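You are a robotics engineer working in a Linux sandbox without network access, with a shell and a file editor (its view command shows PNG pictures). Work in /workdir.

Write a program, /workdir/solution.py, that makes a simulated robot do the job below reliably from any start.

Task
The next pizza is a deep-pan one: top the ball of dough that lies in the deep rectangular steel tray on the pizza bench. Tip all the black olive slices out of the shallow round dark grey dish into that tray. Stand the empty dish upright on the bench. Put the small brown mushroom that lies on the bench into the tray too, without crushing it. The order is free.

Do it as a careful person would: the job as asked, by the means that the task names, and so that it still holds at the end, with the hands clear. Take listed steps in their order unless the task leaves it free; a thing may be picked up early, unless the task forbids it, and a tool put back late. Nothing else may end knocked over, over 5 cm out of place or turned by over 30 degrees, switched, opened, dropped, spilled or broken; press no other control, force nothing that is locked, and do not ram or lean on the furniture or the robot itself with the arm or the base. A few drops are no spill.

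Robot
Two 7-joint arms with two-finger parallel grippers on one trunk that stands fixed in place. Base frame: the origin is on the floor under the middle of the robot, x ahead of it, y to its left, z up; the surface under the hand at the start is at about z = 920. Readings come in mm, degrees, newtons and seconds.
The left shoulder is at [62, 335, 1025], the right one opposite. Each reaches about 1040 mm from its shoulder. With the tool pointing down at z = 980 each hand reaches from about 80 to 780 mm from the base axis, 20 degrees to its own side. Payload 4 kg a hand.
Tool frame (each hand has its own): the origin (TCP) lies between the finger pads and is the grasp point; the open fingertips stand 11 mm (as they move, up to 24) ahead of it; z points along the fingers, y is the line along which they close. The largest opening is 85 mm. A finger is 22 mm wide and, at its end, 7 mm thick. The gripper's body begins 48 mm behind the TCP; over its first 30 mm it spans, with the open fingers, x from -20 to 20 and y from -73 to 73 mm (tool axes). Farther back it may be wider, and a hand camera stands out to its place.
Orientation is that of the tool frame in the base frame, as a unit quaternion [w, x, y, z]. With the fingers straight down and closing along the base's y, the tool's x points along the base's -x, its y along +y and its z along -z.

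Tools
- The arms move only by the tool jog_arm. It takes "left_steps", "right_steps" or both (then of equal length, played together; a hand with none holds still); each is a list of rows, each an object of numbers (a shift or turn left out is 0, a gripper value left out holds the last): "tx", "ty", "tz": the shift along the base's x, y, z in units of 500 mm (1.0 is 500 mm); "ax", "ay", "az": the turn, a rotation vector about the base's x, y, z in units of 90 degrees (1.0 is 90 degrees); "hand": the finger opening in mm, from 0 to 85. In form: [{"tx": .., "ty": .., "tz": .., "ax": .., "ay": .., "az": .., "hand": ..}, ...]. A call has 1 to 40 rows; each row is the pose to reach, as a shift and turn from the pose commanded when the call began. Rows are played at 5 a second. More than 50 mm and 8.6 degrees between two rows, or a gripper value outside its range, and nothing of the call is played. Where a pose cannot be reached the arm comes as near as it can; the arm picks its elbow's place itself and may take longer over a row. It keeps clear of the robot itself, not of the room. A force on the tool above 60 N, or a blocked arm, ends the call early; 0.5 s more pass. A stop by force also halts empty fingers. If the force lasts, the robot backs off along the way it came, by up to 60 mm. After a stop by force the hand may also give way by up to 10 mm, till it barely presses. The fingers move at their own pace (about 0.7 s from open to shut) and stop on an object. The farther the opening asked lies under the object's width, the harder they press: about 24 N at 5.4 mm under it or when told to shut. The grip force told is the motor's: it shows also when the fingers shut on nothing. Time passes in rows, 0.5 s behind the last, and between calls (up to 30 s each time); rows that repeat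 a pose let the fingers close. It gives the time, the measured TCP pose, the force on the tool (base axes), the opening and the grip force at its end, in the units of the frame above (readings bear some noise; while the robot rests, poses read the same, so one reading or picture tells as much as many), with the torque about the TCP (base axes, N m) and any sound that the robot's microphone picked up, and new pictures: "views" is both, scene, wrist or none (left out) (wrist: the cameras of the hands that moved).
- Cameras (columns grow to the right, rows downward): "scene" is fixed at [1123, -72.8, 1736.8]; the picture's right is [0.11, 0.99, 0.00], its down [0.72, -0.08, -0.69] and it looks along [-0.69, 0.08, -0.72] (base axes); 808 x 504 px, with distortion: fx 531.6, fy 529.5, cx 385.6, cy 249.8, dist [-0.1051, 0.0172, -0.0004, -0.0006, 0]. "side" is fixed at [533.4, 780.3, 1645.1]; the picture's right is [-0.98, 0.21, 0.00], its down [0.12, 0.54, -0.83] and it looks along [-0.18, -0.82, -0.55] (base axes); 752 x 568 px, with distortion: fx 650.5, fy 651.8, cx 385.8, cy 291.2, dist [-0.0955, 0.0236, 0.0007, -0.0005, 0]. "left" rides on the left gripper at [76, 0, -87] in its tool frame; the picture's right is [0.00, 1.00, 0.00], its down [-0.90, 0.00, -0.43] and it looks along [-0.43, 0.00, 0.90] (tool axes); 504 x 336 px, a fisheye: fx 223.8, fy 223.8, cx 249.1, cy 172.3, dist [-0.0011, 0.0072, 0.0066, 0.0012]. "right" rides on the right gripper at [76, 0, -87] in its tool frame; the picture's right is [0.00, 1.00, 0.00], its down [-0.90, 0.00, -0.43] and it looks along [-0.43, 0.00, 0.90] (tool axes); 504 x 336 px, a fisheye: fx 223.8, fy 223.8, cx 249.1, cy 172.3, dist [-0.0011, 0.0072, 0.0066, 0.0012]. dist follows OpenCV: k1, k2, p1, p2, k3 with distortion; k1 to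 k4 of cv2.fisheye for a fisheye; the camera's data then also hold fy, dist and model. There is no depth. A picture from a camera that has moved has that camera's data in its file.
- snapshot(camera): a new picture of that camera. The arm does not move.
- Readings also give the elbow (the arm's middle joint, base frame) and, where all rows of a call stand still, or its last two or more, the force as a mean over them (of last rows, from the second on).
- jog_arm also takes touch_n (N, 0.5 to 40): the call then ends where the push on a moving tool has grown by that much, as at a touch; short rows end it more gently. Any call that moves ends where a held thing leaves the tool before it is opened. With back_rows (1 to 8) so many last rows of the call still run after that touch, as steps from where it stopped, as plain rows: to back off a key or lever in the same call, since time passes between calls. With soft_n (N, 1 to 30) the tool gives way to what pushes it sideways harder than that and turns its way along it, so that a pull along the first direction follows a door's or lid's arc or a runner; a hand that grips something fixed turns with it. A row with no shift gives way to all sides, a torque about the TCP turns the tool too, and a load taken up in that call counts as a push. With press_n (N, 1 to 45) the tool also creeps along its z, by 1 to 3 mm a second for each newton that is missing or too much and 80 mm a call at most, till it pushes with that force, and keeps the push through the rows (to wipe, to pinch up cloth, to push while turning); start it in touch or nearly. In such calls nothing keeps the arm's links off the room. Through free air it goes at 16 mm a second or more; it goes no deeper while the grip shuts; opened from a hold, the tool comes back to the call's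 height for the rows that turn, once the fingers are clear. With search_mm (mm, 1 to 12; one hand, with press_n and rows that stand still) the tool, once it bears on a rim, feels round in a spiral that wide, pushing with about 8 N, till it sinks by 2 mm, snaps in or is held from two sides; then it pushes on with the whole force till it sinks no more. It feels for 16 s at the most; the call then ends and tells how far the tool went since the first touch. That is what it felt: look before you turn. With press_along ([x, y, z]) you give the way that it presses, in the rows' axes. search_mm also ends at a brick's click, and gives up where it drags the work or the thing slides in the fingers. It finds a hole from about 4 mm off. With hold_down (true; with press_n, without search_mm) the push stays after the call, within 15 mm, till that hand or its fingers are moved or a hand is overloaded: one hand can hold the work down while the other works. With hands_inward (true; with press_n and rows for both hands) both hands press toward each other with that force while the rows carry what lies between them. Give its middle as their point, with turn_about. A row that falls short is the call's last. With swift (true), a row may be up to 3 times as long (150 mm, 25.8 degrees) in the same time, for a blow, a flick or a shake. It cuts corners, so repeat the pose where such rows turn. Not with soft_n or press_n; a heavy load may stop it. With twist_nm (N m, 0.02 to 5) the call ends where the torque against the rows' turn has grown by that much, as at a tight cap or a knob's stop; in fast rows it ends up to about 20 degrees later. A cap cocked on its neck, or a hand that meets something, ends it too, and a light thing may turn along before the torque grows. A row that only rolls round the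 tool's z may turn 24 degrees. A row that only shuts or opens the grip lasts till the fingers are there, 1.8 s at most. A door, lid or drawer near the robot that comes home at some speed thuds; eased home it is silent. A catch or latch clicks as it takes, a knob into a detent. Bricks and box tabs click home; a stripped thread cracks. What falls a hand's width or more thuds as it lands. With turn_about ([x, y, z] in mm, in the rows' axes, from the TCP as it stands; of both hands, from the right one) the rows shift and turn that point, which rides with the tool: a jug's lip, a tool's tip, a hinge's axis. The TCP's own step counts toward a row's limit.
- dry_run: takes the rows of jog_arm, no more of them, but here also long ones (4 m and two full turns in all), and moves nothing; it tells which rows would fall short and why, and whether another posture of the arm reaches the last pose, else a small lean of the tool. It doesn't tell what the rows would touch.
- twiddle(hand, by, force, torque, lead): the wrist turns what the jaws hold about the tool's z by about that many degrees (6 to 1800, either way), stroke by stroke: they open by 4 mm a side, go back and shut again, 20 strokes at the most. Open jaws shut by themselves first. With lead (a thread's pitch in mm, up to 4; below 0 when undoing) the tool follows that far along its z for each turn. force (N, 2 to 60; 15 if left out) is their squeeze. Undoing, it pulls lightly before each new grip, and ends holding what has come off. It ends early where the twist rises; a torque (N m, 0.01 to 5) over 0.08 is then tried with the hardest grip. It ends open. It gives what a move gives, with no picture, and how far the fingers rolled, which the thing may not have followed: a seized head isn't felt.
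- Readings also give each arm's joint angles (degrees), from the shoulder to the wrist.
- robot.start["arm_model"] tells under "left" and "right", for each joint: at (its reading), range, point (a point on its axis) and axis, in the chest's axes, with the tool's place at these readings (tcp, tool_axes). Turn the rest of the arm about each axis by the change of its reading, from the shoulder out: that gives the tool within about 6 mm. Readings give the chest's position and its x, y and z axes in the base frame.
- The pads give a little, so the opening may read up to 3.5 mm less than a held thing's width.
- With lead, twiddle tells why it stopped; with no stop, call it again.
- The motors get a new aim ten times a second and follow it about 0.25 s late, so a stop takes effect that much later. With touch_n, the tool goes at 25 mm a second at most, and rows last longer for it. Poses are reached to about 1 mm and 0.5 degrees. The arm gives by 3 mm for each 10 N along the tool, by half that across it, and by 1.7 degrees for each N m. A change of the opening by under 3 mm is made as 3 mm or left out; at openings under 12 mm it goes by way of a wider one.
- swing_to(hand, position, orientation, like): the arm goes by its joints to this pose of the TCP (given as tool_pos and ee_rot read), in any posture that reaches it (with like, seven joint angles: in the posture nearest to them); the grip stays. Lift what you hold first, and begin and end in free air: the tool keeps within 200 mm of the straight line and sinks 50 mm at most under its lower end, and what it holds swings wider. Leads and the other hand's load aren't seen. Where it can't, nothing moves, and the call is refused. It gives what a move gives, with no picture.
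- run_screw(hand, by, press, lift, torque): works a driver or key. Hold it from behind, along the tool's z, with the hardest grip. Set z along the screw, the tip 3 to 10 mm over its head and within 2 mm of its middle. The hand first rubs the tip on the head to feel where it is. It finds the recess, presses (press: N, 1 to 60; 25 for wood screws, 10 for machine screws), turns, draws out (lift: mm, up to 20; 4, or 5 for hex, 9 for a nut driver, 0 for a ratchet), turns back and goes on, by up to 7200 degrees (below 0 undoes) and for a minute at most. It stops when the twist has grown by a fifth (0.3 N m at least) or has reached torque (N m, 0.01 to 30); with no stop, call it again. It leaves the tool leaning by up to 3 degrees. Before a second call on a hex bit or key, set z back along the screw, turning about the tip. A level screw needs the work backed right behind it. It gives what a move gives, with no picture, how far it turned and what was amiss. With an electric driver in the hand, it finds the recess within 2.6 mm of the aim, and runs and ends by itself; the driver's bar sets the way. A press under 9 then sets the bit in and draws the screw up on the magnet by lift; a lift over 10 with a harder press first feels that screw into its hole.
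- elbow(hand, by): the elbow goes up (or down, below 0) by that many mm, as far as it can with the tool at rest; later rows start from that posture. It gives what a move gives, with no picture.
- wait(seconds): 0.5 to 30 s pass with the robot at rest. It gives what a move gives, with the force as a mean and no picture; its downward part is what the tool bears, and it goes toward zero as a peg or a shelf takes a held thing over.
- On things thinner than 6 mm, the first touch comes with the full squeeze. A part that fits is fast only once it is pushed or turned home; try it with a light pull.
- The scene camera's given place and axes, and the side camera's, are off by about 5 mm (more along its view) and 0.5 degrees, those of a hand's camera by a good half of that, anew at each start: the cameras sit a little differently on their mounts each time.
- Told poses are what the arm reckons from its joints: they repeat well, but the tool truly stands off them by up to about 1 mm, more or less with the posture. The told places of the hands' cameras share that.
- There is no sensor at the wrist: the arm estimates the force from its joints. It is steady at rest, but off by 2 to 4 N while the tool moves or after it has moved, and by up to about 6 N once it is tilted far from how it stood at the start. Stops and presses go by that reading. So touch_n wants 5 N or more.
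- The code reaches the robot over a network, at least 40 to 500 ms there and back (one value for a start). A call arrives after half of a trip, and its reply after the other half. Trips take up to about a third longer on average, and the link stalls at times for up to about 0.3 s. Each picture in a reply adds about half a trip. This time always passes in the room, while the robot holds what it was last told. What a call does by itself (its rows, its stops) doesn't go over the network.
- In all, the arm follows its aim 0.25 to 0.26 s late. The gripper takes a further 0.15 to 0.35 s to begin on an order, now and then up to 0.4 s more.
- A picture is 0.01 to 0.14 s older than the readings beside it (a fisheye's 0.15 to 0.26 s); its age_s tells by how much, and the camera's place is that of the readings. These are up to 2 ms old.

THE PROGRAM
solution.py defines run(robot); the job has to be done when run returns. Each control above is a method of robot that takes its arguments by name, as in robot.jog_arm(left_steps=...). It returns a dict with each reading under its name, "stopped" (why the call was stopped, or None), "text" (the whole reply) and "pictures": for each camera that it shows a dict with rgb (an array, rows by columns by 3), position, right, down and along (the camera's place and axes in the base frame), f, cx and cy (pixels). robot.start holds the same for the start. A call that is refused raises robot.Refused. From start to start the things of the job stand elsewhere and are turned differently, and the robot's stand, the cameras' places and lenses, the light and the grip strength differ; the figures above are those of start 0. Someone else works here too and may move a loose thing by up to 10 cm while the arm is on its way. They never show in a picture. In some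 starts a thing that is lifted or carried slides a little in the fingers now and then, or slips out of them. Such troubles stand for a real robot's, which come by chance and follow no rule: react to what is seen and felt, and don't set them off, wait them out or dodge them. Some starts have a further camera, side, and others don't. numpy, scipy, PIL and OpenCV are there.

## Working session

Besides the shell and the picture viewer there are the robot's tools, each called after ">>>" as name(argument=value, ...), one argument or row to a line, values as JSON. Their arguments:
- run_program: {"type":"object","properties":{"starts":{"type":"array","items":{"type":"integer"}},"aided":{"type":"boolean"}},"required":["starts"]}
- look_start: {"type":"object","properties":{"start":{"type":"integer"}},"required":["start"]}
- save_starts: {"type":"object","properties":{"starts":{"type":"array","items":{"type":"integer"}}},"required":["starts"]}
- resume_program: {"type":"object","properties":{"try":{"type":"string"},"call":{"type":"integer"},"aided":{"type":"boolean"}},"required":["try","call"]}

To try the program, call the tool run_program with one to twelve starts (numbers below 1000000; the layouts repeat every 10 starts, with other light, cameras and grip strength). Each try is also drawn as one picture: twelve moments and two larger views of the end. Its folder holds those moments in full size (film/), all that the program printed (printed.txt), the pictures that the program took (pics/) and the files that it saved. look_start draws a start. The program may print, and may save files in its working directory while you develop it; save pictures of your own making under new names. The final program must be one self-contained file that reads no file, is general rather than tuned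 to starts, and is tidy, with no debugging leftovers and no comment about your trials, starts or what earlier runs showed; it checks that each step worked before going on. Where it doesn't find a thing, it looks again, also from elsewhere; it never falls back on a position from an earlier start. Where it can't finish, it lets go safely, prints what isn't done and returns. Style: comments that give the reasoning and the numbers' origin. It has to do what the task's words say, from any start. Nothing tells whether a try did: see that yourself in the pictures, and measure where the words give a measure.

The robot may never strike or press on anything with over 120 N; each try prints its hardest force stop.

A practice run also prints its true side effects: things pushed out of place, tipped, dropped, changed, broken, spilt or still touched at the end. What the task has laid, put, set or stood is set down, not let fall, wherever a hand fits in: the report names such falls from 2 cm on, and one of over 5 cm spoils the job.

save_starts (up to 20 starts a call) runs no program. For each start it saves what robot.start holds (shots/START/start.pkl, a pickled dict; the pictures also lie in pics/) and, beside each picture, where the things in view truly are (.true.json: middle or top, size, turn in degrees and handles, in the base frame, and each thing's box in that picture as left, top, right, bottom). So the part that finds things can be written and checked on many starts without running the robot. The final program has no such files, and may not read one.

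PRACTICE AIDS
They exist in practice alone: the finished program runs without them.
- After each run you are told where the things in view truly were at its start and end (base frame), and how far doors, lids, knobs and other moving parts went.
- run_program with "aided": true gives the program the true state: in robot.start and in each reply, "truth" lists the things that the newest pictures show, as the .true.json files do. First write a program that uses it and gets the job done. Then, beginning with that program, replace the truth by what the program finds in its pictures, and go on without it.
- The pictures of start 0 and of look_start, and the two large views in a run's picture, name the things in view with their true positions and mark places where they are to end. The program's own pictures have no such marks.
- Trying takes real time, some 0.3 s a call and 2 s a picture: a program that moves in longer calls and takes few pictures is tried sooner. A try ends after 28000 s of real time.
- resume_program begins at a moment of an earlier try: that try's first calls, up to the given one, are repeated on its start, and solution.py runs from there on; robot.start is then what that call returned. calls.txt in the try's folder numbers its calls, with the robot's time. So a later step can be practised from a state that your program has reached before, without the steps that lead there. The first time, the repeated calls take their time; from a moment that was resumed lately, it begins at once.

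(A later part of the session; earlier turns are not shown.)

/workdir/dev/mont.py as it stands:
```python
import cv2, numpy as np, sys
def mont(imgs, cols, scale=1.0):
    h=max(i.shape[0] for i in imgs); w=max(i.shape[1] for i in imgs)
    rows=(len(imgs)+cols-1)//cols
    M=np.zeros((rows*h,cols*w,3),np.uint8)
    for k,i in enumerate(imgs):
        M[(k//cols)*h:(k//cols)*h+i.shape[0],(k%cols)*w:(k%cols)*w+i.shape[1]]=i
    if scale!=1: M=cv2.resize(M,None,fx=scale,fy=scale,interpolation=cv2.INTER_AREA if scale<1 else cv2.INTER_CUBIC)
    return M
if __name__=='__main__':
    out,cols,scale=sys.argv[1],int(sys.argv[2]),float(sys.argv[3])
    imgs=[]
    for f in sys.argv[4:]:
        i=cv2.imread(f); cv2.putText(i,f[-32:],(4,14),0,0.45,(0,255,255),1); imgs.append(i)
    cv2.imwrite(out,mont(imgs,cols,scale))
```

View /workdir/v/a.png

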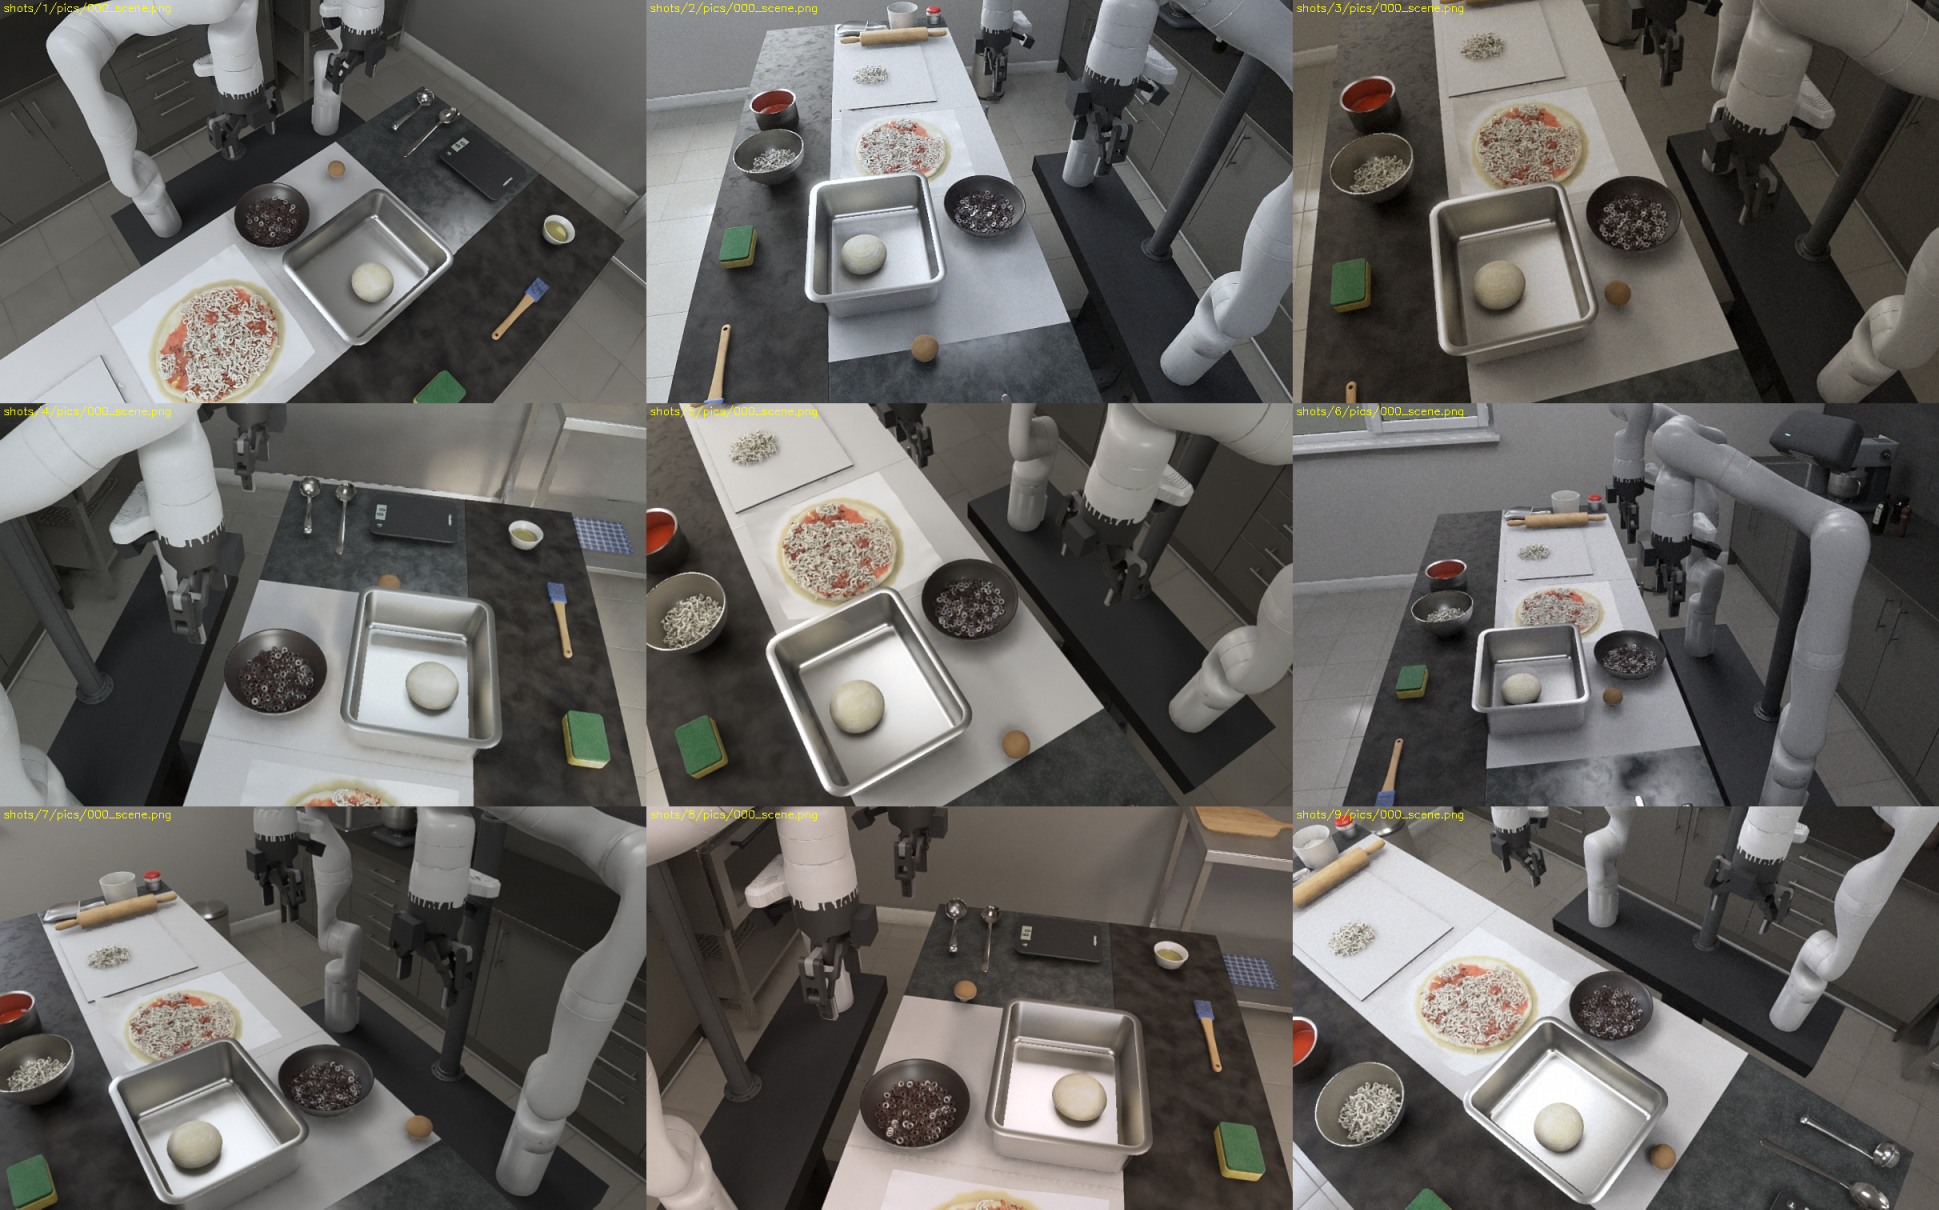

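View /workdir/v/b.png

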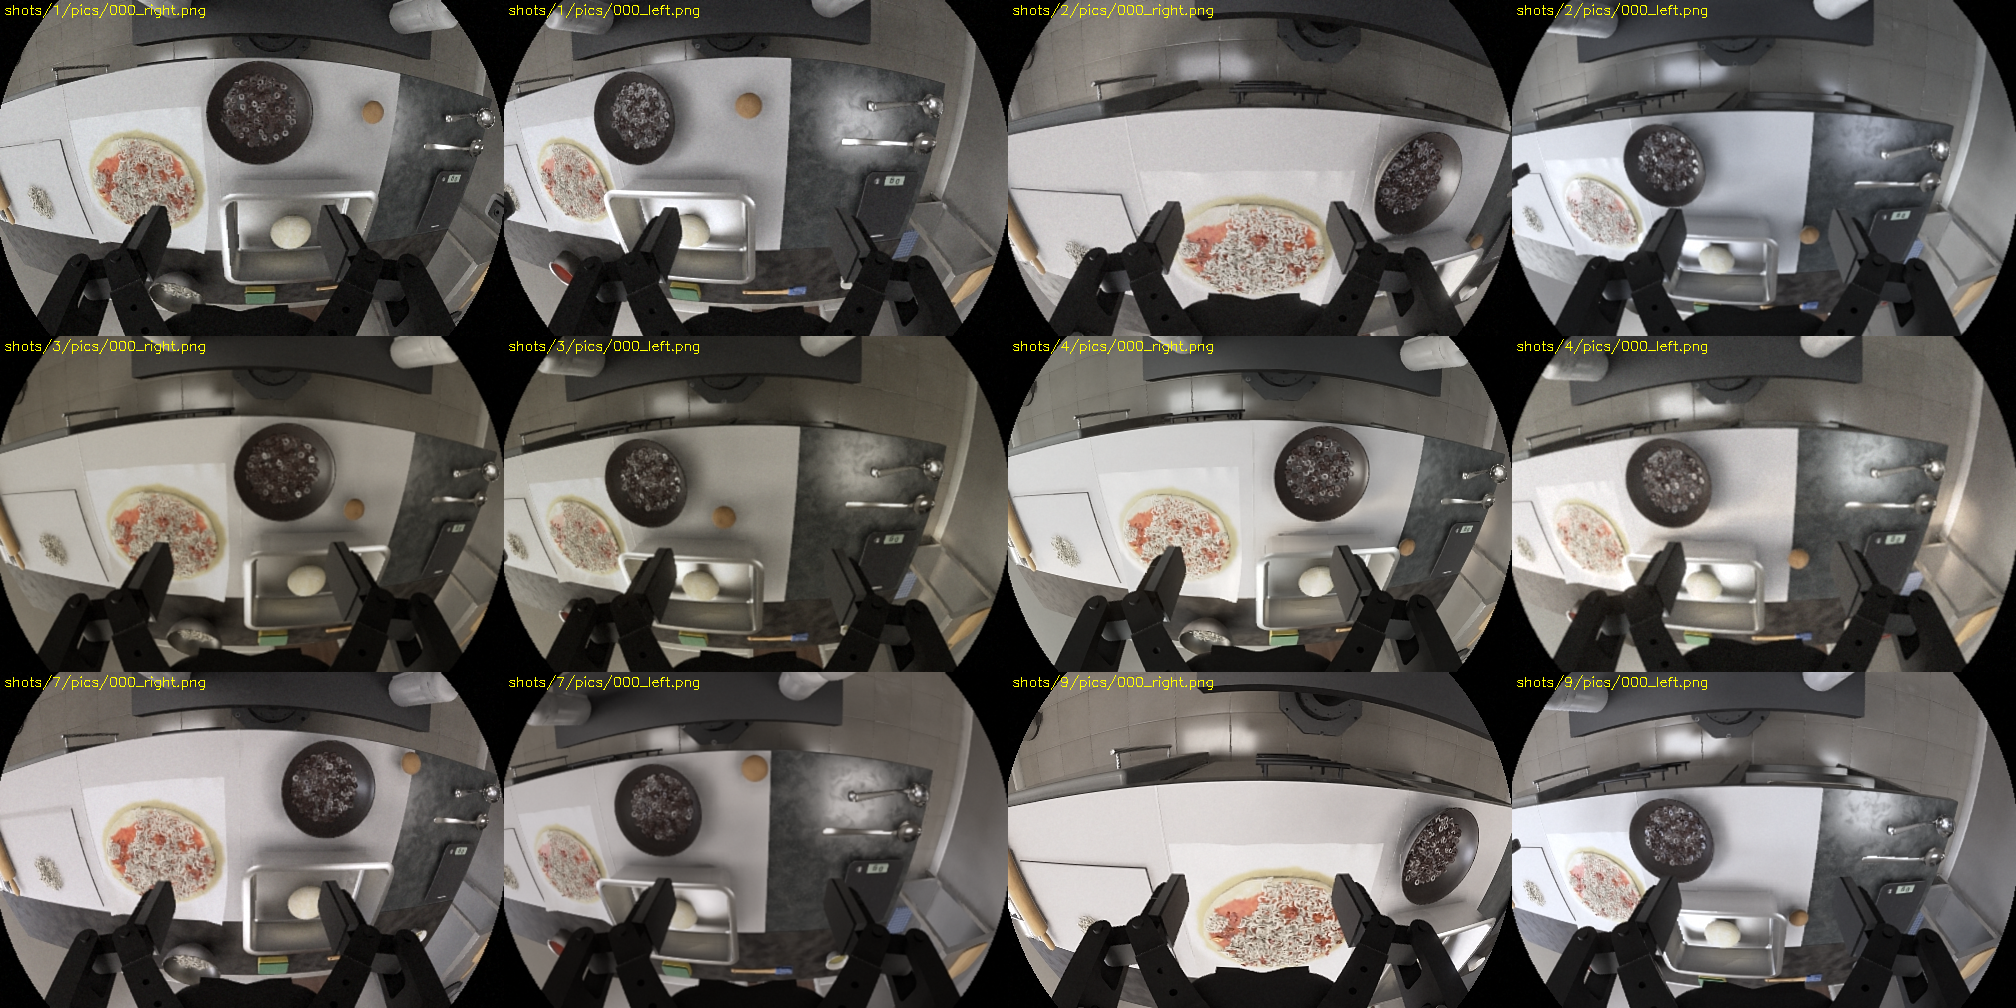

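```bash
cd /workdir; cat > dev/crop.py <<'E'
import cv2,json,sys,pickle,numpy as np
sys.path.insert(0,'dev')
from mont import mont
out=[];out2=[]
for i in range(20):
  for cam in ['side','scene']:
    s=pickle.load(open(f'shots/{i}/start.pkl','rb')); p=s['pictures'][cam]
    t={x['name']:x for x in json.load(open(f'shots/{i}/pics/000_{cam}.true.json'))['things']}
    for name,o,sz in (('stoneware dish',out,(480,360)),('mushroom',out2,(240,240))):
      if name in t and 'box' in t[name]:
        v=p['position']-np.array(t[name]['centre']); el=np.degrees(np.arcsin(v[2]/np.linalg.norm(v)))
        l,tp,r,b=t[name]['box']; c=((l+r)/2,(tp+b)/2); w=(r-l)*1.3
        k=sz[0]/w
        M=np.array([[k,0,sz[0]/2-k*c[0]],[0,k,sz[1]/2-k*c[1]]])
        im=cv2.warpAffine(p['rgb'][:,:,::-1],M,sz,flags=cv2.INTER_CUBIC)
        cv2.putText(im,f'{i} {cam} {el:.0f}',(4,14),0,0.5,(0,255,255),1)
        o.append((el,im))
out.sort(key=lambda a:a[0]); out2.sort(key=lambda a:a[0])
cv2.imwrite('v/a.png',np.vstack([mont([a[1] for a in out[:6]],3),mont([a[1] for a in out2[:6]],6)]))
E
python3 dev/crop.py
```

```text
(no output)
```

View /workdir/v/a.png

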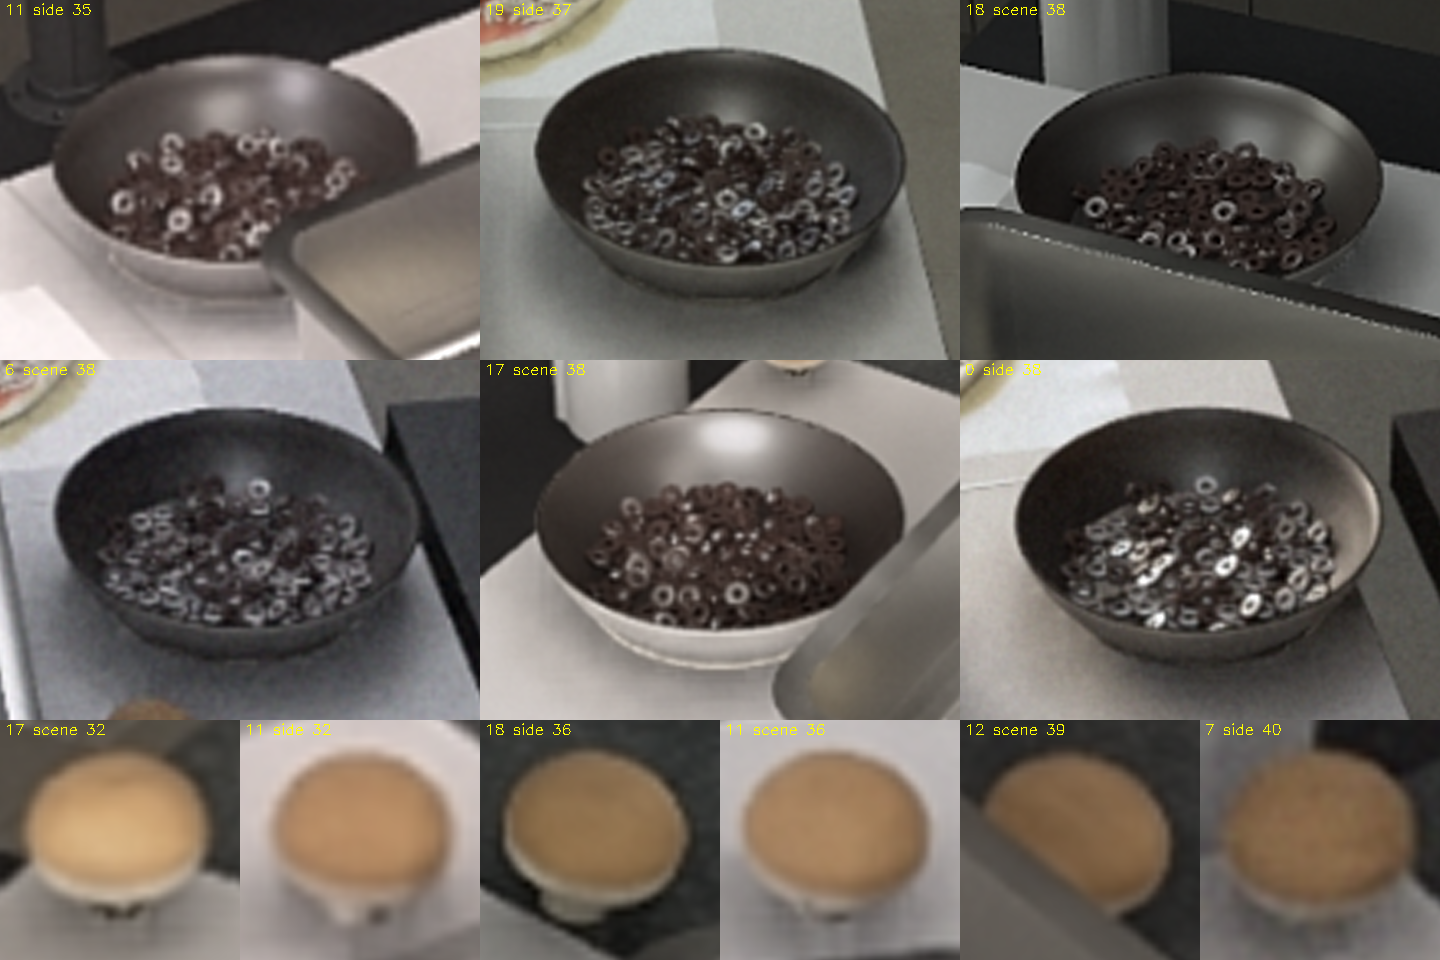

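```bash
cd /workdir; cat > dev/lib.py <<'E'
import numpy as np, cv2, pickle
from scipy.spatial.transform import Rotation as Rot
def q2R(q): return Rot.from_quat([q[1],q[2],q[3],q[0]]).as_matrix()
def R2q(R):
    x,y,z,w=Rot.from_matrix(R).as_quat(); return [float(w),float(x),float(y),float(z)]
def rot(axis,deg):
    a=np.array(axis,float); return Rot.from_rotvec(a/np.linalg.norm(a)*np.radians(deg)).as_matrix()
DOWN=np.diag([-1.,1,-1])
X,Y,Z=np.eye(3)
def project(c,P):
    P=np.asarray(P,float); d=P-np.asarray(c['position'])
    x,y,z=d@np.asarray(c['right']),d@np.asarray(c['down']),d@np.asarray(c['along'])
    k=c['dist']
    if c['model']=='fisheye':
        r=np.hypot(x,y)+1e-9; t=np.arctan2(r,z); t2=t*t
        s=t*(1+t2*(k[0]+t2*(k[1]+t2*(k[2]+t2*k[3]))))/r
        u,v=x*s,y*s
    else:
        x,y=x/z,y/z; r2=x*x+y*y; s=1+r2*(k[0]+r2*(k[1]+r2*k[4]))
        u=x*s+2*k[2]*x*y+k[3]*(r2+2*x*x); v=y*s+k[2]*(r2+2*y*y)+2*k[3]*x*y
    return np.stack([c['cx']+c['f']*u,c['cy']+c['fy']*v],-1)
def rays(c,uv):
    uv=np.asarray(uv,float); u=(uv[...,0]-c['cx'])/c['f']; v=(uv[...,1]-c['cy'])/c['fy']; k=c['dist']
    if c['model']=='fisheye':
        td=np.hypot(u,v)+1e-9; t=td.copy()
        for _ in range(10):
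            t2=t*t; t=td/(1+t2*(k[0]+t2*(k[1]+t2*(k[2]+t2*k[3]))))
        d=np.stack([u/td*np.sin(t),v/td*np.sin(t),np.cos(t)],-1)
    else:
        x,y=u.copy(),v.copy()
        for _ in range(15):
            r2=x*x+y*y; s=1+r2*(k[0]+r2*(k[1]+r2*k[4]))
            x,y=(u-2*k[2]*x*y-k[3]*(r2+2*x*x))/s,(v-k[2]*(r2+2*y*y)-2*k[3]*x*y)/s
        d=np.stack([x,y,np.ones_like(x)],-1); d/=np.linalg.norm(d,axis=-1,keepdims=True)
    return d@np.array([c['right'],c['down'],c['along']])
class Arm:
    def __init__(s,robot,side,log):
        s.r=robot; s.side=side; s.last=robot.start; s.log=log; s.sync()
    def sync(s):
        s.p=np.array(s.last[s.side+'_tool_pos'],float); s.R=q2R(s.last[s.side+'_ee_rot'])
    def get(s,k): return s.last[s.side+'_'+k]
    def rows(s,way,mm=40,deg=8):
        rows=[]; p,R=s.p,s.R
        for w in way:
            p1,R1=np.array(w[0],float),w[1]
            rv=Rot.from_matrix(R1@R.T).as_rotvec()
            n=max(1,int(np.ceil(max(np.linalg.norm(p1-p)/mm,np.degrees(np.linalg.norm(rv))/deg))))
            for i in range(1,n+1):
                rows.append((p+(p1-p)*i/n,Rot.from_rotvec(rv*i/n).as_matrix()@R,w[2] if len(w)>2 else None))
            p,R=p1,R1
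        return rows
    def fmt(s,rows):
        out=[]
        for p,R,h in rows:
            t=(p-s.p)/500; a=Rot.from_matrix(R@s.R.T).as_rotvec()/(np.pi/2)
            d=dict(zip(['tx','ty','tz','ax','ay','az'],map(float,[*t,*a])))
            if h is not None: d['hand']=float(h)
            out.append(d)
        return out
    def go(s,way,mm=40,deg=8,views=None,tag='',**kw):
        rows=s.rows(way,mm,deg)
        while rows:
            part,rows=rows[:40],rows[40:]
            a={s.side+'_steps':s.fmt(part)}
            if views and not rows: a['views']=views
            s.last=s.r.jog_arm(**a,**kw)
            if s.last['stopped']:
                print('STOP',s.last['stopped']); s.sync(); break
            s.p,s.R=part[-1][:2]
        s.report(tag)
        return s.last
    def report(s,tag):
        e=np.array(s.get('tool_pos'))-s.p; er=np.degrees(Rot.from_matrix(q2R(s.get('ee_rot'))@s.R.T).as_rotvec())
        print(f"{tag:10s} t={s.last['time_s']} {s.side} p={s.get('tool_pos')} e={e.round(1)} er={er.round(1)} F={s.get('ft_force')} M={s.get('moment')} w={s.get('width')} g={s.get('finger_force')} q={s.get('joint angles')}")
        s.log.append((tag,s.last))
def truth(rep): return {t['name']:t for t in (rep['truth']['things'] if isinstance(rep['truth'],dict) else rep['truth'])}
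E
cat > dev/kin.py <<'E'
import numpy as np,pickle
from lib import *
S=pickle.load(open('/workdir/shots/0/start.pkl','rb'))
def fk(side,q,S=S):
    m=S['arm_model'][side]; R=np.eye(3); t=np.zeros(3); pts=[];axs=[]
    for a,p,q0,qi in zip(m['axis'],m['point'],m['at'],q):
        a=np.array(a);p=np.array(p)
        pts.append(R@p+t); axs.append(R@a)
        Ri=rot(a,qi-q0); t=t+R@(p-Ri@p); R=R@Ri
    c=np.array(S['chest position'])
    return R@np.array(m['tcp'])+t+c, R@np.array(m['tool_axes']).T, np.array(pts)+c, np.array(axs)
def ik(side,p,R,q0,it=60):
    q=np.array(q0,float); lim=np.array(S['arm_model'][side]['range'])
    for _ in range(it):
        pp,RR,pts,axs=fk(side,q)
        e=np.r_[(p-pp)/300,Rot.from_matrix(R@RR.T).as_rotvec()]
        if np.linalg.norm(e)<1e-3: break
        J=np.vstack([np.cross(axs,pp-pts).T/300,axs.T])
        free=np.ones(7,bool)
        for _ in range(3):
            Jf=J*free; dq=np.degrees(Jf.T@np.linalg.solve(Jf@Jf.T+1e-3*np.eye(6),e))
            bad=((q+dq<lim[:,0])|(q+dq>lim[:,1]))&free
            if not bad.any(): break
            free&=~bad
        dq*=min(1,10/max(1e-9,abs(dq).max()))
        q=np.clip(q+dq,lim[:,0],lim[:,1])
    return q,np.linalg.norm(e[:3])*300,np.degrees(np.linalg.norm(e[3:]))
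def path(side,way,q=None,verbose=True):
    q=np.array(S['arm_model'][side]['at']) if q is None else q
    p,R,_,_=fk(side,q); lim=np.array(S['arm_model'][side]['range'])
    for p1,R1 in way:
        p1=np.array(p1,float); rv=Rot.from_matrix(R1@R.T).as_rotvec(); n=max(1,int(max(np.linalg.norm(p1-p)/20,np.degrees(np.linalg.norm(rv))/5))); worst=0
        for i in range(1,n+1):
            q,ep,er=ik(side,p+(p1-p)*i/n,Rot.from_rotvec(rv*i/n).as_matrix()@R,q); worst=max(worst,ep+er)
        p,R=p1,R1
        if verbose: print(p1.round(),q.round(),'err',round(worst,1),'elbow',fk(side,q)[2][3].round(),'wrist',fk(side,q)[2][5].round())
    return q
if __name__=='__main__':
    for side,sg in (('right',1),('left',-1)):
      for c,t in (([350,-113],[610,-30]),([450,-13],[710,70]),([354,25],[610,20])):
        print(side,c)
        # grip on the side away from the arm
        for az in (0,):
            u=rot(Z,az)@np.array([0,sg,0.]); tang=np.cross(u,Z)
            g=np.r_[c,955]+u*88
            R0=rot(tang,-30)@rot(Z,az)@DOWN
            way=[(g+[0,0,100],R0),(g,R0),(g+[0,0,120],R0)]
            for a in (0,30,60,90,120):
                u2=np.array([0,sg,0.]); tg=np.cross(u2,Z)
                lip=np.r_[t,1040]
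                Rt=rot(tg,a); way.append((lip+Rt@(u2*180),Rt@rot(Z,-az)@R0))
            path(side,way)
E
cd dev; python3 kin.py
```

```text
right [350, -113]
[ 350.  -25. 1055.] [ 51.  35. -13.  65.  21. 108. 118.] err 0.0 elbow [ 215. -150. 1372.] wrist [ 350.  130. 1323.]
[350. -25. 955.] [ 50.  39. -13.  77.  22.  93. 113.] err 0.0 elbow [ 232. -131. 1353.] wrist [ 350.  130. 1223.]
[ 350.  -25. 1075.] [ 51.  34. -13.  62.  22. 111. 119.] err 0.0 elbow [ 213. -151. 1374.] wrist [ 350.  130. 1343.]
[ 610.  150. 1040.] [ 63.  73. 121.  28. -83. 117. 161.] err 111.9 elbow [ 256.   24. 1140.] wrist [ 482.  184. 1289.]
[ 610.  126. 1130.] [ 55.  60. 106.  28. -92. 114. 157.] err 102.8 elbow [ 282.  -39. 1232.] wrist [ 528.   57. 1403.]
[ 610.   60. 1196.] [  29.   53.   97.    8. -122.  113.  145.] err 57.2 elbow [ 364. -178. 1273.] wrist [ 604.  -98. 1460.]
[ 610.  -30. 1220.] [  28.   47.   72.   48. -110.  116.  173.] err 19.1 elbow [ 342. -193. 1305.] wrist [ 629. -289. 1392.]
[ 610. -120. 1196.] [   0.   57.   33.   35. -113.  116.  173.] err 83.7 elbow [ 416. -335. 1250.] wrist [ 717. -425. 1259.]
right [450, -13]
[ 450.   75. 1055.] [ 63.  54.  33.  29.  -3. 117. 141.] err 19.6 elbow [ 222.  -28. 1269.] wrist [ 427.  205. 1322.]
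[450.  75. 955.] [ 61.  61.  24.  31.  -0. 112. 136.] err 13.9 elbow [ 247.  -10. 1224.] wrist [ 450.  230. 1223.]
[ 450.   75. 1075.] [ 63.  52.  31.  31.  -1. 116. 141.] err 28.4 elbow [ 214.  -36. 1284.] wrist [ 418.  196. 1339.]
[ 710.  250. 1040.] [ 63.  77. 126.  31. -93. 103. 160.] err 190.6 elbow [ 259.   30. 1116.] wrist [ 488.  184. 1265.]
[ 710.  226. 1130.] [ 57.  60.  92.  31. -83.  94. 156.] err 180.2 elbow [ 273.  -28. 1226.] wrist [ 538.   78. 1359.]
[ 710.  160. 1196.] [  44.   57.   93.   31. -110.   99.  157.] err 128.9 elbow [ 326.  -93. 1248.] wrist [ 600.  -56. 1398.]
[ 710.   70. 1220.] [  23.   61.   94.   21. -146.  102.  156.] err 71.1 elbow [ 408. -198. 1221.] wrist [ 688. -203. 1363.]
[ 710.  -20. 1196.] [  20.   70.   81.   44. -164.  114.  171.] err 11.9 elbow [ 437. -202. 1161.] wrist [ 723. -326. 1201.]
right [354, 25]
[ 354.  113. 1055.] [ 69.  50.  19.  36.   3. 117. 127.] err 17.7 elbow [ 179.  -29. 1293.] wrist [ 336.  241. 1324.]
[354. 113. 955.] [ 70.  57.  20.  39.  -0. 111. 125.] err 12.3 elbow [1.890e+02 1.000e+00 1.249e+03] wrist [ 354.  268. 1223.]
[ 354.  113. 1075.] [ 74.  47.  29.  40.  -2. 114. 131.] err 27.4 elbow [ 153.  -34. 1309.] wrist [ 325.  226. 1344.]
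[ 610.  200. 1040.] [ 68.  75. 124.  34. -86. 114. 161.] err 139.7 elbow [ 230.   41. 1127.] wrist [ 456.  194. 1283.]
[ 610.  176. 1130.] [ 60.  61. 109.  34. -93. 110. 157.] err 129.6 elbow [ 257.  -14. 1221.] wrist [ 505.   79. 1390.]
[ 610.  110. 1196.] [  41.   53.   95.   24. -110.  111.  152.] err 78.1 elbow [ 325. -115. 1271.] wrist [ 581.  -63. 1446.]
[ 610.   20. 1220.] [  35.   51.   85.   51. -121.  117.  170.] err 10.9 elbow [ 338. -146. 1282.] wrist [ 619. -242. 1384.]
[ 610.  -70. 1196.] [  13.   59.   56.   41. -132.  117.  170.] err 88.7 elbow [ 415. -258. 1239.] wrist [ 711. -362. 1260.]
left [350, -113]
[ 350. -201. 1055.] [ 79.  56.  51.  31. -22. 117. 132.] err 66.3 elbow [ 133.  -15. 1255.] wrist [ 305. -271. 1315.]
[ 350. -201.  955.] [ 81.  68.  72.  31. -43. 117. 136.] err 60.5 elbow [ 130.  -56. 1177.] wrist [ 322. -301. 1225.]
[ 350. -201. 1075.] [ 79.  54.  46.  31. -18. 117. 131.] err 72.4 elbow [ 135.   -5. 1268.] wrist [ 301. -264. 1332.]
[ 610. -210. 1040.] [ 65.  76. 132.  31. -97. 117. 158.] err 141.1 elbow [ 245.  -36. 1118.] wrist [ 456. -201. 1283.]
[ 610. -186. 1130.] [ 60.  59. 100.  31. -86. 107. 155.] err 130.4 elbow [ 255.   22. 1235.] wrist [ 506.  -88. 1390.]
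[ 610. -120. 1196.] [  45.   53.   94.   31. -106.  110.  156.] err 78.0 elbow [ 307.   97. 1273.] wrist [ 572.   59. 1439.]
[ 610.  -30. 1220.] [  38.   50.   83.   55. -118.  116.  175.] err 6.2 elbow [ 326.  136. 1288.] wrist [ 610.  238. 1375.]
[ 610.   60. 1196.] [  16.   55.   53.   49. -125.  116.  175.] err 79.2 elbow [ 396.  243. 1263.] wrist [ 690.  352. 1260.]
left [450, -13]
[ 450. -101. 1055.] [ 66.  55.  40.  29.  -9. 117. 141.] err 35.9 elbow [ 210.   15. 1260.] wrist [ 416. -216. 1317.]
[ 450. -101.  955.] [ 60.  65.  22.  21.   0. 117. 134.] err 30.4 elbow [2.570e+02 1.000e+00 1.199e+03] wrist [ 445. -249. 1223.]
[ 450. -101. 1075.] [ 61.  54.  24.  24.   2. 117. 138.] err 31.6 elbow [ 229.   31. 1268.] wrist [ 414. -213. 1338.]
[ 710. -110. 1040.] [ 54.  74. 127.  24. -91. 112. 164.] err 128.7 elbow [ 309.    8. 1134.] wrist [ 545. -139. 1280.]
[ 710.  -86. 1130.] [ 46.  60.  99.  24. -89. 107. 161.] err 121.3 elbow [ 326.   77. 1232.] wrist [ 585.   -6. 1389.]
[ 710.  -20. 1196.] [  30.   55.   95.   24. -115.  110.  161.] err 84.6 elbow [ 370.  168. 1259.] wrist [ 637.  163. 1425.]
[ 710.   70. 1220.] [   3.   61.   97.    6. -159.  107.  155.] err 43.4 elbow [ 431.  321. 1223.] wrist [ 707.  338. 1373.]
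[ 710.  160. 1196.] [  -0.   71.   70.   25. -158.  117.  169.] err 23.2 elbow [ 459.  343. 1159.] wrist [ 743.  470. 1206.]
left [354, 25]
[ 354.  -63. 1055.] [ 68.  47.  19.  42.   5. 117. 129.] err 0.0 elbow [ 181.   45. 1309.] wrist [ 354. -218. 1323.]
[354. -63. 955.] [ 69.  49.  18.  56.   3. 101. 126.] err 0.0 elbow [ 179.   32. 1298.] wrist [ 354. -218. 1223.]
[ 354.  -63. 1075.] [ 71.  46.  28.  42.   0. 117. 133.] err 7.4 elbow [ 163.   44. 1316.] wrist [ 348. -209. 1341.]
[ 610. -160. 1040.] [ 64.  74. 124.  29. -86. 117. 161.] err 117.2 elbow [ 253.  -28. 1135.] wrist [ 478. -186. 1288.]
[ 610. -136. 1130.] [ 56.  60. 109.  29. -95. 114. 157.] err 107.8 elbow [ 280.   33. 1227.] wrist [ 524.  -62. 1401.]
[ 610.  -70. 1196.] [  30.   53.   99.    9. -123.  113.  145.] err 61.0 elbow [ 361.  170. 1271.] wrist [ 601.   90. 1458.]
[ 610.   20. 1220.] [  29.   48.   75.   47. -113.  117.  172.] err 19.8 elbow [ 344.  184. 1300.] wrist [ 629.  278. 1392.]
[ 610.  110. 1196.] [   2.   58.   38.   34. -118.  117.  172.] err 86.8 elbow [ 420.  322. 1242.] wrist [ 721.  413. 1259.]
```

```bash
cd /workdir; cat > dev/ov.py <<'E'
import cv2,json,sys,pickle,numpy as np
sys.path.insert(0,'dev')
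from mont import mont
from lib import *
out=[]
for i,cam in ((17,'scene'),(19,'side'),(6,'scene'),(0,'side')):
    s=pickle.load(open(f'shots/{i}/start.pkl','rb')); p=s['pictures'][cam]
    t={x['name']:x for x in json.load(open(f'shots/{i}/pics/000_{cam}.true.json'))['things']}
    name='stoneware dish'; sz=(900,640)
    l,tp,r,b=t[name]['box']; c=((l+r)/2,(tp+b)/2); w=(r-l)*1.2
    k=sz[0]/w
    M=np.array([[k,0,sz[0]/2-k*c[0]],[0,k,sz[1]/2-k*c[1]]])
    im=cv2.warpAffine((255*(p['rgb'][:,:,::-1]/255)**0.7).astype(np.uint8),M,sz,flags=cv2.INTER_CUBIC)
    a=np.linspace(0,2*np.pi,90)
    for (r,z),col in (((95.5,966),(0,255,0)),((70,920),(0,0,255)),((60,920),(255,0,0))):
        P=np.c_[t[name]['centre'][0]+r*np.cos(a),t[name]['centre'][1]+r*np.sin(a),0*a+z]
        for u in project(p,P)@M[:,:2].T+M[:,2]: cv2.circle(im,tuple(int(x) for x in u),2,col,-1)
    out.append(im)
cv2.imwrite('v/a.png',mont(out,2,0.8))
E
python3 dev/ov.py
```

```text
(no output)
```

View /workdir/v/a.png

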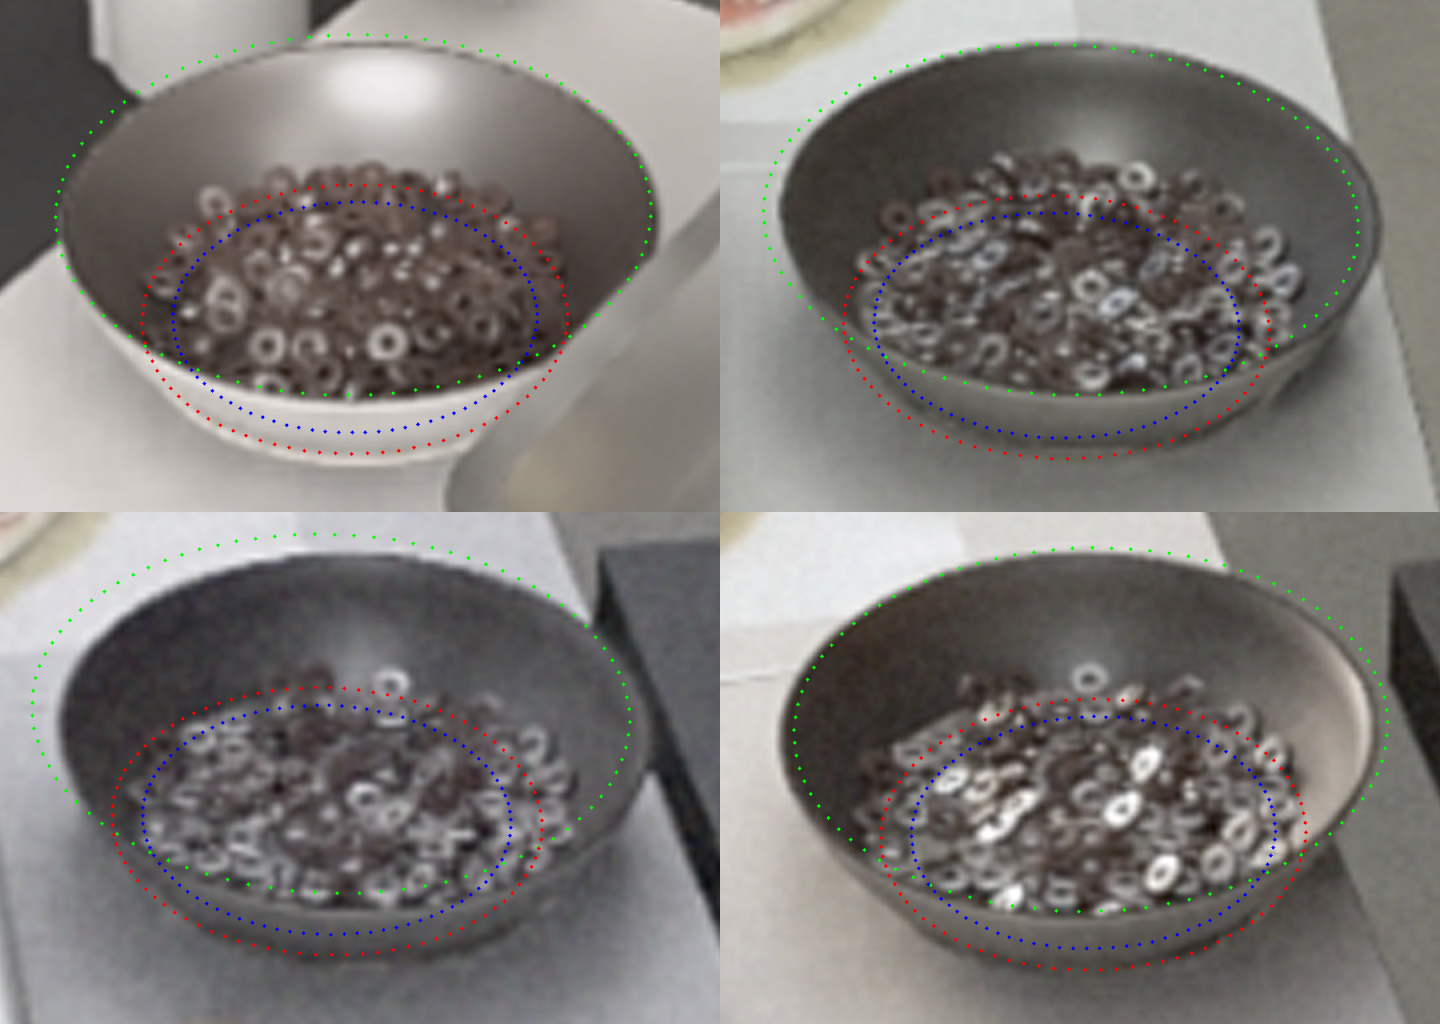

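```bash
cd /workdir/dev; cat > k2.py <<'E'
from kin import *
import sys
def gripR(uaz,lean,flip):
    u=rot(Z,uaz)@X
    z=-np.sin(np.radians(lean))*u-np.cos(np.radians(lean))*Z
    x=np.cross(Z,u)*flip
    return u,np.c_[x,np.cross(z,x),z]
side='right'
for c,t in (([350,-113],[610,-30]),([450,-13],[710,70])):
  for uaz,daz in ((180,-90),(160,-90),(150,-90),(-150,-45),(-120,0),(-90,0),(-150,90),(-90,180),(-60,180)):
    for flip in (1,-1):
        u,R0=gripR(uaz,28,flip); d=rot(Z,daz)@X
        g=np.r_[c,955]+u*88
        way=[(g+[0,0,100],R0),(g,R0),(g+[0,0,120],R0)]
        lip0=np.r_[c,966]+d*95
        for a in (30,60,90,120):
            Rt=rot(np.cross(Z,d),a); lip=np.r_[t,1030]
            way.append((lip+Rt@(g-lip0),Rt@R0))
        import io,contextlib
        b=io.StringIO()
        with contextlib.redirect_stdout(b): path(side,way)
        L=b.getvalue().splitlines()
        errs=[float(l.split('err ')[1].split()[0]) for l in L]
        print(c,uaz,daz,flip,errs,'camz',(way[-1][1]@X)[2].round(2))
        if max(errs)<1: print('   ',L[1],'\n   ',L[-1])
E
python3 k2.py
```

```text
[350, -113] 180 -90 1 [0.1, 0.0, 0.0, 0.0, 0.2, 0.1, 0.0] camz -0.87
    [ 262. -113.  955.] [108.  -1.  32. 135.  40.  46. 166.] err 0.0 elbow [  68. -335. 1445.] wrist [ 117. -113. 1228.] 
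    [ 522.  -68. 1118.] [ 166.  -53.  160.  132.   64. -104.  175.] err 0.0 elbow [ 387. -395. 1282.] wrist [ 377. -305.  981.]
[350, -113] 180 -90 -1 [0.0, 0.2, 0.1, 0.0, 0.2, 0.2, 0.0] camz 0.87
    [ 262. -113.  955.] [-29.  -6. -95. 133.  32.  40.  -1.] err 0.2 elbow [  13. -318. 1443.] wrist [ 117. -113. 1228.] 
    [ 522.  -68. 1118.] [ -36.  125. -112.  129.  172.   21.  -68.] err 0.0 elbow [ 331. -546.  785.] wrist [ 377. -305.  981.]
[350, -113] 160 -90 1 [0.0, 0.0, 0.0, 0.0, 0.1, 0.1, 0.0] camz -0.81
    [267. -83. 955.] [ 50.  12. -31. 121.  40.  61. 146.] err 0.0 elbow [ 120. -268. 1437.] wrist [ 131.  -33. 1228.] 
    [ 527.  -83. 1144.] [-48.  78. -82. 127.  60. -35. 175.] err 0.0 elbow [ 324. -644. 1119.] wrist [ 391. -345. 1050.]
[350, -113] 160 -90 -1 [0.0, 0.0, 0.0, 0.0, 0.1, 0.1, 0.0] camz 0.81
    [267. -83. 955.] [ 37.  15. -47. 121.  43.  64. -39.] err 0.0 elbow [ 149. -272. 1432.] wrist [ 131.  -33. 1228.] 
    [ 527.  -83. 1144.] [-48.  95. -97. 127.  29. -19.  33.] err 0.0 elbow [ 334. -649.  995.] wrist [ 391. -344. 1050.]
[350, -113] 150 -90 1 [0.0, 0.0, 0.0, 0.0, 0.2, 0.1, 0.0] camz -0.75
    [274. -69. 955.] [ 52.  17. -29. 115.  38.  66. 139.] err 0.0 elbow [ 140. -239. 1428.] wrist [ 148.    4. 1228.] 
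    [ 534.  -90. 1156.] [-51.  86. -96. 123.  50. -13. 175.] err 0.0 elbow [ 316. -663. 1061.] wrist [ 408. -363. 1082.]
[350, -113] 150 -90 -1 [0.0, 0.0, 0.0, 0.0, 0.1, 0.1, 0.0] camz 0.75
    [274. -69. 955.] [ 45.  19. -38. 115.  40.  68. -44.] err 0.0 elbow [ 158. -242. 1424.] wrist [ 148.    4. 1228.] 
    [ 534.  -90. 1156.] [ -49.   93. -103.  123.    6.   -9.   42.] err 0.0 elbow [ 325. -657. 1009.] wrist [ 408. -363. 1082.]
[350, -113] -150 -45 1 [0.2, 10.8, 0.0, 73.3, 86.5, 71.8, 61.8] camz -0.84
[350, -113] -150 -45 -1 [0.0, 0.0, 0.0, 0.0, 0.0, 0.0, 0.0] camz 0.84
    [ 274. -157.  955.] [  9. -17. -28. 144. -11.  23.  91.] err 0.0 elbow [ -61. -355. 1427.] wrist [ 148. -230. 1228.] 
    [ 585. -125. 1137.] [-18.  63. -23.  68. -77. 107.  96.] err 0.0 elbow [ 415. -448. 1217.] wrist [ 666. -405. 1033.]
[350, -113] -120 0 1 [69.3, 62.7, 76.2, 190.2, 196.6, 186.7, 237.9] camz -0.75
[350, -113] -120 0 -1 [0.0, 0.0, 0.0, 0.0, 32.3, 112.9, 149.5] camz 0.75
[350, -113] -90 0 1 [0.2, 0.0, 0.0, 0.0, 41.7, 91.1, 100.3] camz -0.87
[350, -113] -90 0 -1 [0.0, 0.0, 0.0, 0.1, 55.7, 99.8, 112.8] camz 0.87
[350, -113] -150 90 1 [0.2, 10.8, 0.0, 159.5, 236.8, 341.7, 454.5] camz 0.75
[350, -113] -150 90 -1 [0.0, 0.0, 0.0, 0.0, 0.0, 0.0, 0.1] camz -0.75
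    [ 274. -157.  955.] [  9. -17. -28. 144. -11.  23.  91.] err 0.0 elbow [ -61. -355. 1427.] wrist [ 148. -230. 1228.] 
    [ 534.   30. 1156.] [ 69.  79.  53.  21.  53. 117. 134.] err 0.1 elbow [ 218.   53. 1099.] wrist [ 408.  303. 1082.]
[350, -113] -90 180 1 [0.2, 0.0, 0.0, 0.3, 0.1, 0.1, 41.0] camz 0.87
[350, -113] -90 180 -1 [0.0, 0.0, 0.0, 0.0, 0.0, 8.8, 83.8] camz -0.87
[350, -113] -60 180 1 [0.2, 0.0, 0.0, 0.3, 0.0, 0.2, 11.2] camz 0.75
[350, -113] -60 180 -1 [0.2, 0.0, 0.0, 5.5, 0.0, 0.0, 11.6] camz -0.75
[450, -13] 180 -90 1 [0.2, 0.0, 0.0, 14.4, 3.4, 0.0, 11.9] camz -0.87
[450, -13] 180 -90 -1 [0.0, 0.0, 0.0, 0.0, 0.0, 0.0, 0.0] camz 0.87
    [362. -13. 955.] [ 47.  17. -20. 114.  45.  47.  -6.] err 0.0 elbow [ 146. -246. 1428.] wrist [ 217.  -13. 1228.] 
    [ 622.   32. 1118.] [-24. 107. -99. 107.  51. -24.  46.] err 0.0 elbow [ 424. -505.  905.] wrist [ 477. -205.  981.]
[450, -13] 160 -90 1 [0.0, 0.0, 0.0, 0.2, 0.0, 0.1, 0.1] camz -0.81
    [367.  17. 955.] [ 50.  27. -23. 100.  43.  64. 156.] err 0.0 elbow [ 183. -191. 1402.] wrist [ 231.   67. 1228.] 
    [ 627.   17. 1144.] [ -24.  110. -117.  107.  148.   17.  109.] err 0.1 elbow [ 418. -504.  888.] wrist [ 491. -245. 1050.]
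[450, -13] 160 -90 -1 [0.0, 0.0, 0.0, 0.0, 0.1, 0.1, 0.1] camz 0.81
    [367.  17. 955.] [ 56.  25. -15. 100.  40.  62. -21.] err 0.0 elbow [ 164. -184. 1405.] wrist [ 231.   67. 1228.] 
    [ 627.   17. 1144.] [ -28.   99. -102.  107.   20.  -14.   47.] err 0.1 elbow [ 421. -539.  966.] wrist [ 491. -244. 1050.]
[450, -13] 150 -90 1 [0.0, 0.0, 0.0, 2.4, 0.1, 0.0, 0.0] camz -0.75
[450, -13] 150 -90 -1 [0.0, 0.0, 0.0, 0.1, 0.0, 0.1, 0.1] camz 0.75
    [374.  31. 955.] [ 59.  30. -11.  92.  36.  68. -26.] err 0.0 elbow [ 171. -155. 1390.] wrist [ 248.  104. 1228.] 
    [ 634.   10. 1156.] [ -30.   94. -103.  103.    2.   -7.   51.] err 0.1 elbow [ 417. -553. 1001.] wrist [ 508. -263. 1082.]
[450, -13] -150 -45 1 [19.6, 14.2, 23.6, 163.9, 160.4, 154.6, 199.0] camz -0.84
[450, -13] -150 -45 -1 [0.0, 0.0, 0.0, 0.0, 0.0, 0.0, 0.0] camz 0.84
    [374. -57. 955.] [ 30.   7. -18. 126.  28.  22.  49.] err 0.0 elbow [ 106. -311. 1442.] wrist [ 248. -130. 1228.] 
    [ 685.  -25. 1137.] [ -7.  81. -46.  31. -63.  95.  74.] err 0.0 elbow [ 470. -389. 1098.] wrist [ 766. -305. 1033.]
[450, -13] -120 0 1 [117.2, 112.4, 122.3, 232.5, 240.5, 290.0, 371.9] camz -0.75
[450, -13] -120 0 -1 [0.0, 0.0, 0.0, 0.1, 81.6, 156.8, 191.3] camz 0.75
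[450, -13] -90 0 1 [0.2, 0.0, 0.0, 28.7, 90.8, 138.2, 157.6] camz -0.87
[450, -13] -90 0 -1 [0.0, 0.0, 0.0, 34.1, 94.3, 143.0, 154.0] camz 0.87
[450, -13] -150 90 1 [19.6, 14.2, 23.6, 207.8, 263.5, 339.8, 410.5] camz 0.75
[450, -13] -150 90 -1 [0.0, 0.0, 0.0, 0.0, 17.1, 61.7, 87.7] camz -0.75
[450, -13] -90 180 1 [0.2, 0.0, 0.0, 0.3, 0.2, 0.1, 0.0] camz 0.87
    [ 450. -101.  955.] [ 24.  21.  16. 107. -42.  56.  16.] err 0.0 elbow [ 200. -273. 1417.] wrist [ 450. -246. 1228.] 
    [ 672.  -18. 1118.] [-10.  69. -53. 112.  29. -87.  56.] err 0.0 elbow [ 443. -405. 1182.] wrist [ 435. -163.  981.]
[450, -13] -90 180 -1 [0.0, 0.0, 0.0, 0.3, 0.1, 0.0, 0.1] camz -0.87
    [ 450. -101.  955.] [-13.  25. -34. 106. -18.  46. 174.] err 0.0 elbow [ 227. -375. 1408.] wrist [ 450. -246. 1228.] 
    [ 672.  -18. 1118.] [  41.   54.   24.  114.   -4. -102.  174.] err 0.1 elbow [ 323. -112. 1270.] wrist [ 435. -163.  981.]
[450, -13] -60 180 1 [0.2, 0.0, 0.0, 40.4, 22.0, 0.1, 13.5] camz 0.75
[450, -13] -60 180 -1 [0.1, 0.0, 0.0, 52.0, 35.1, 0.1, 0.2] camz -0.75
```

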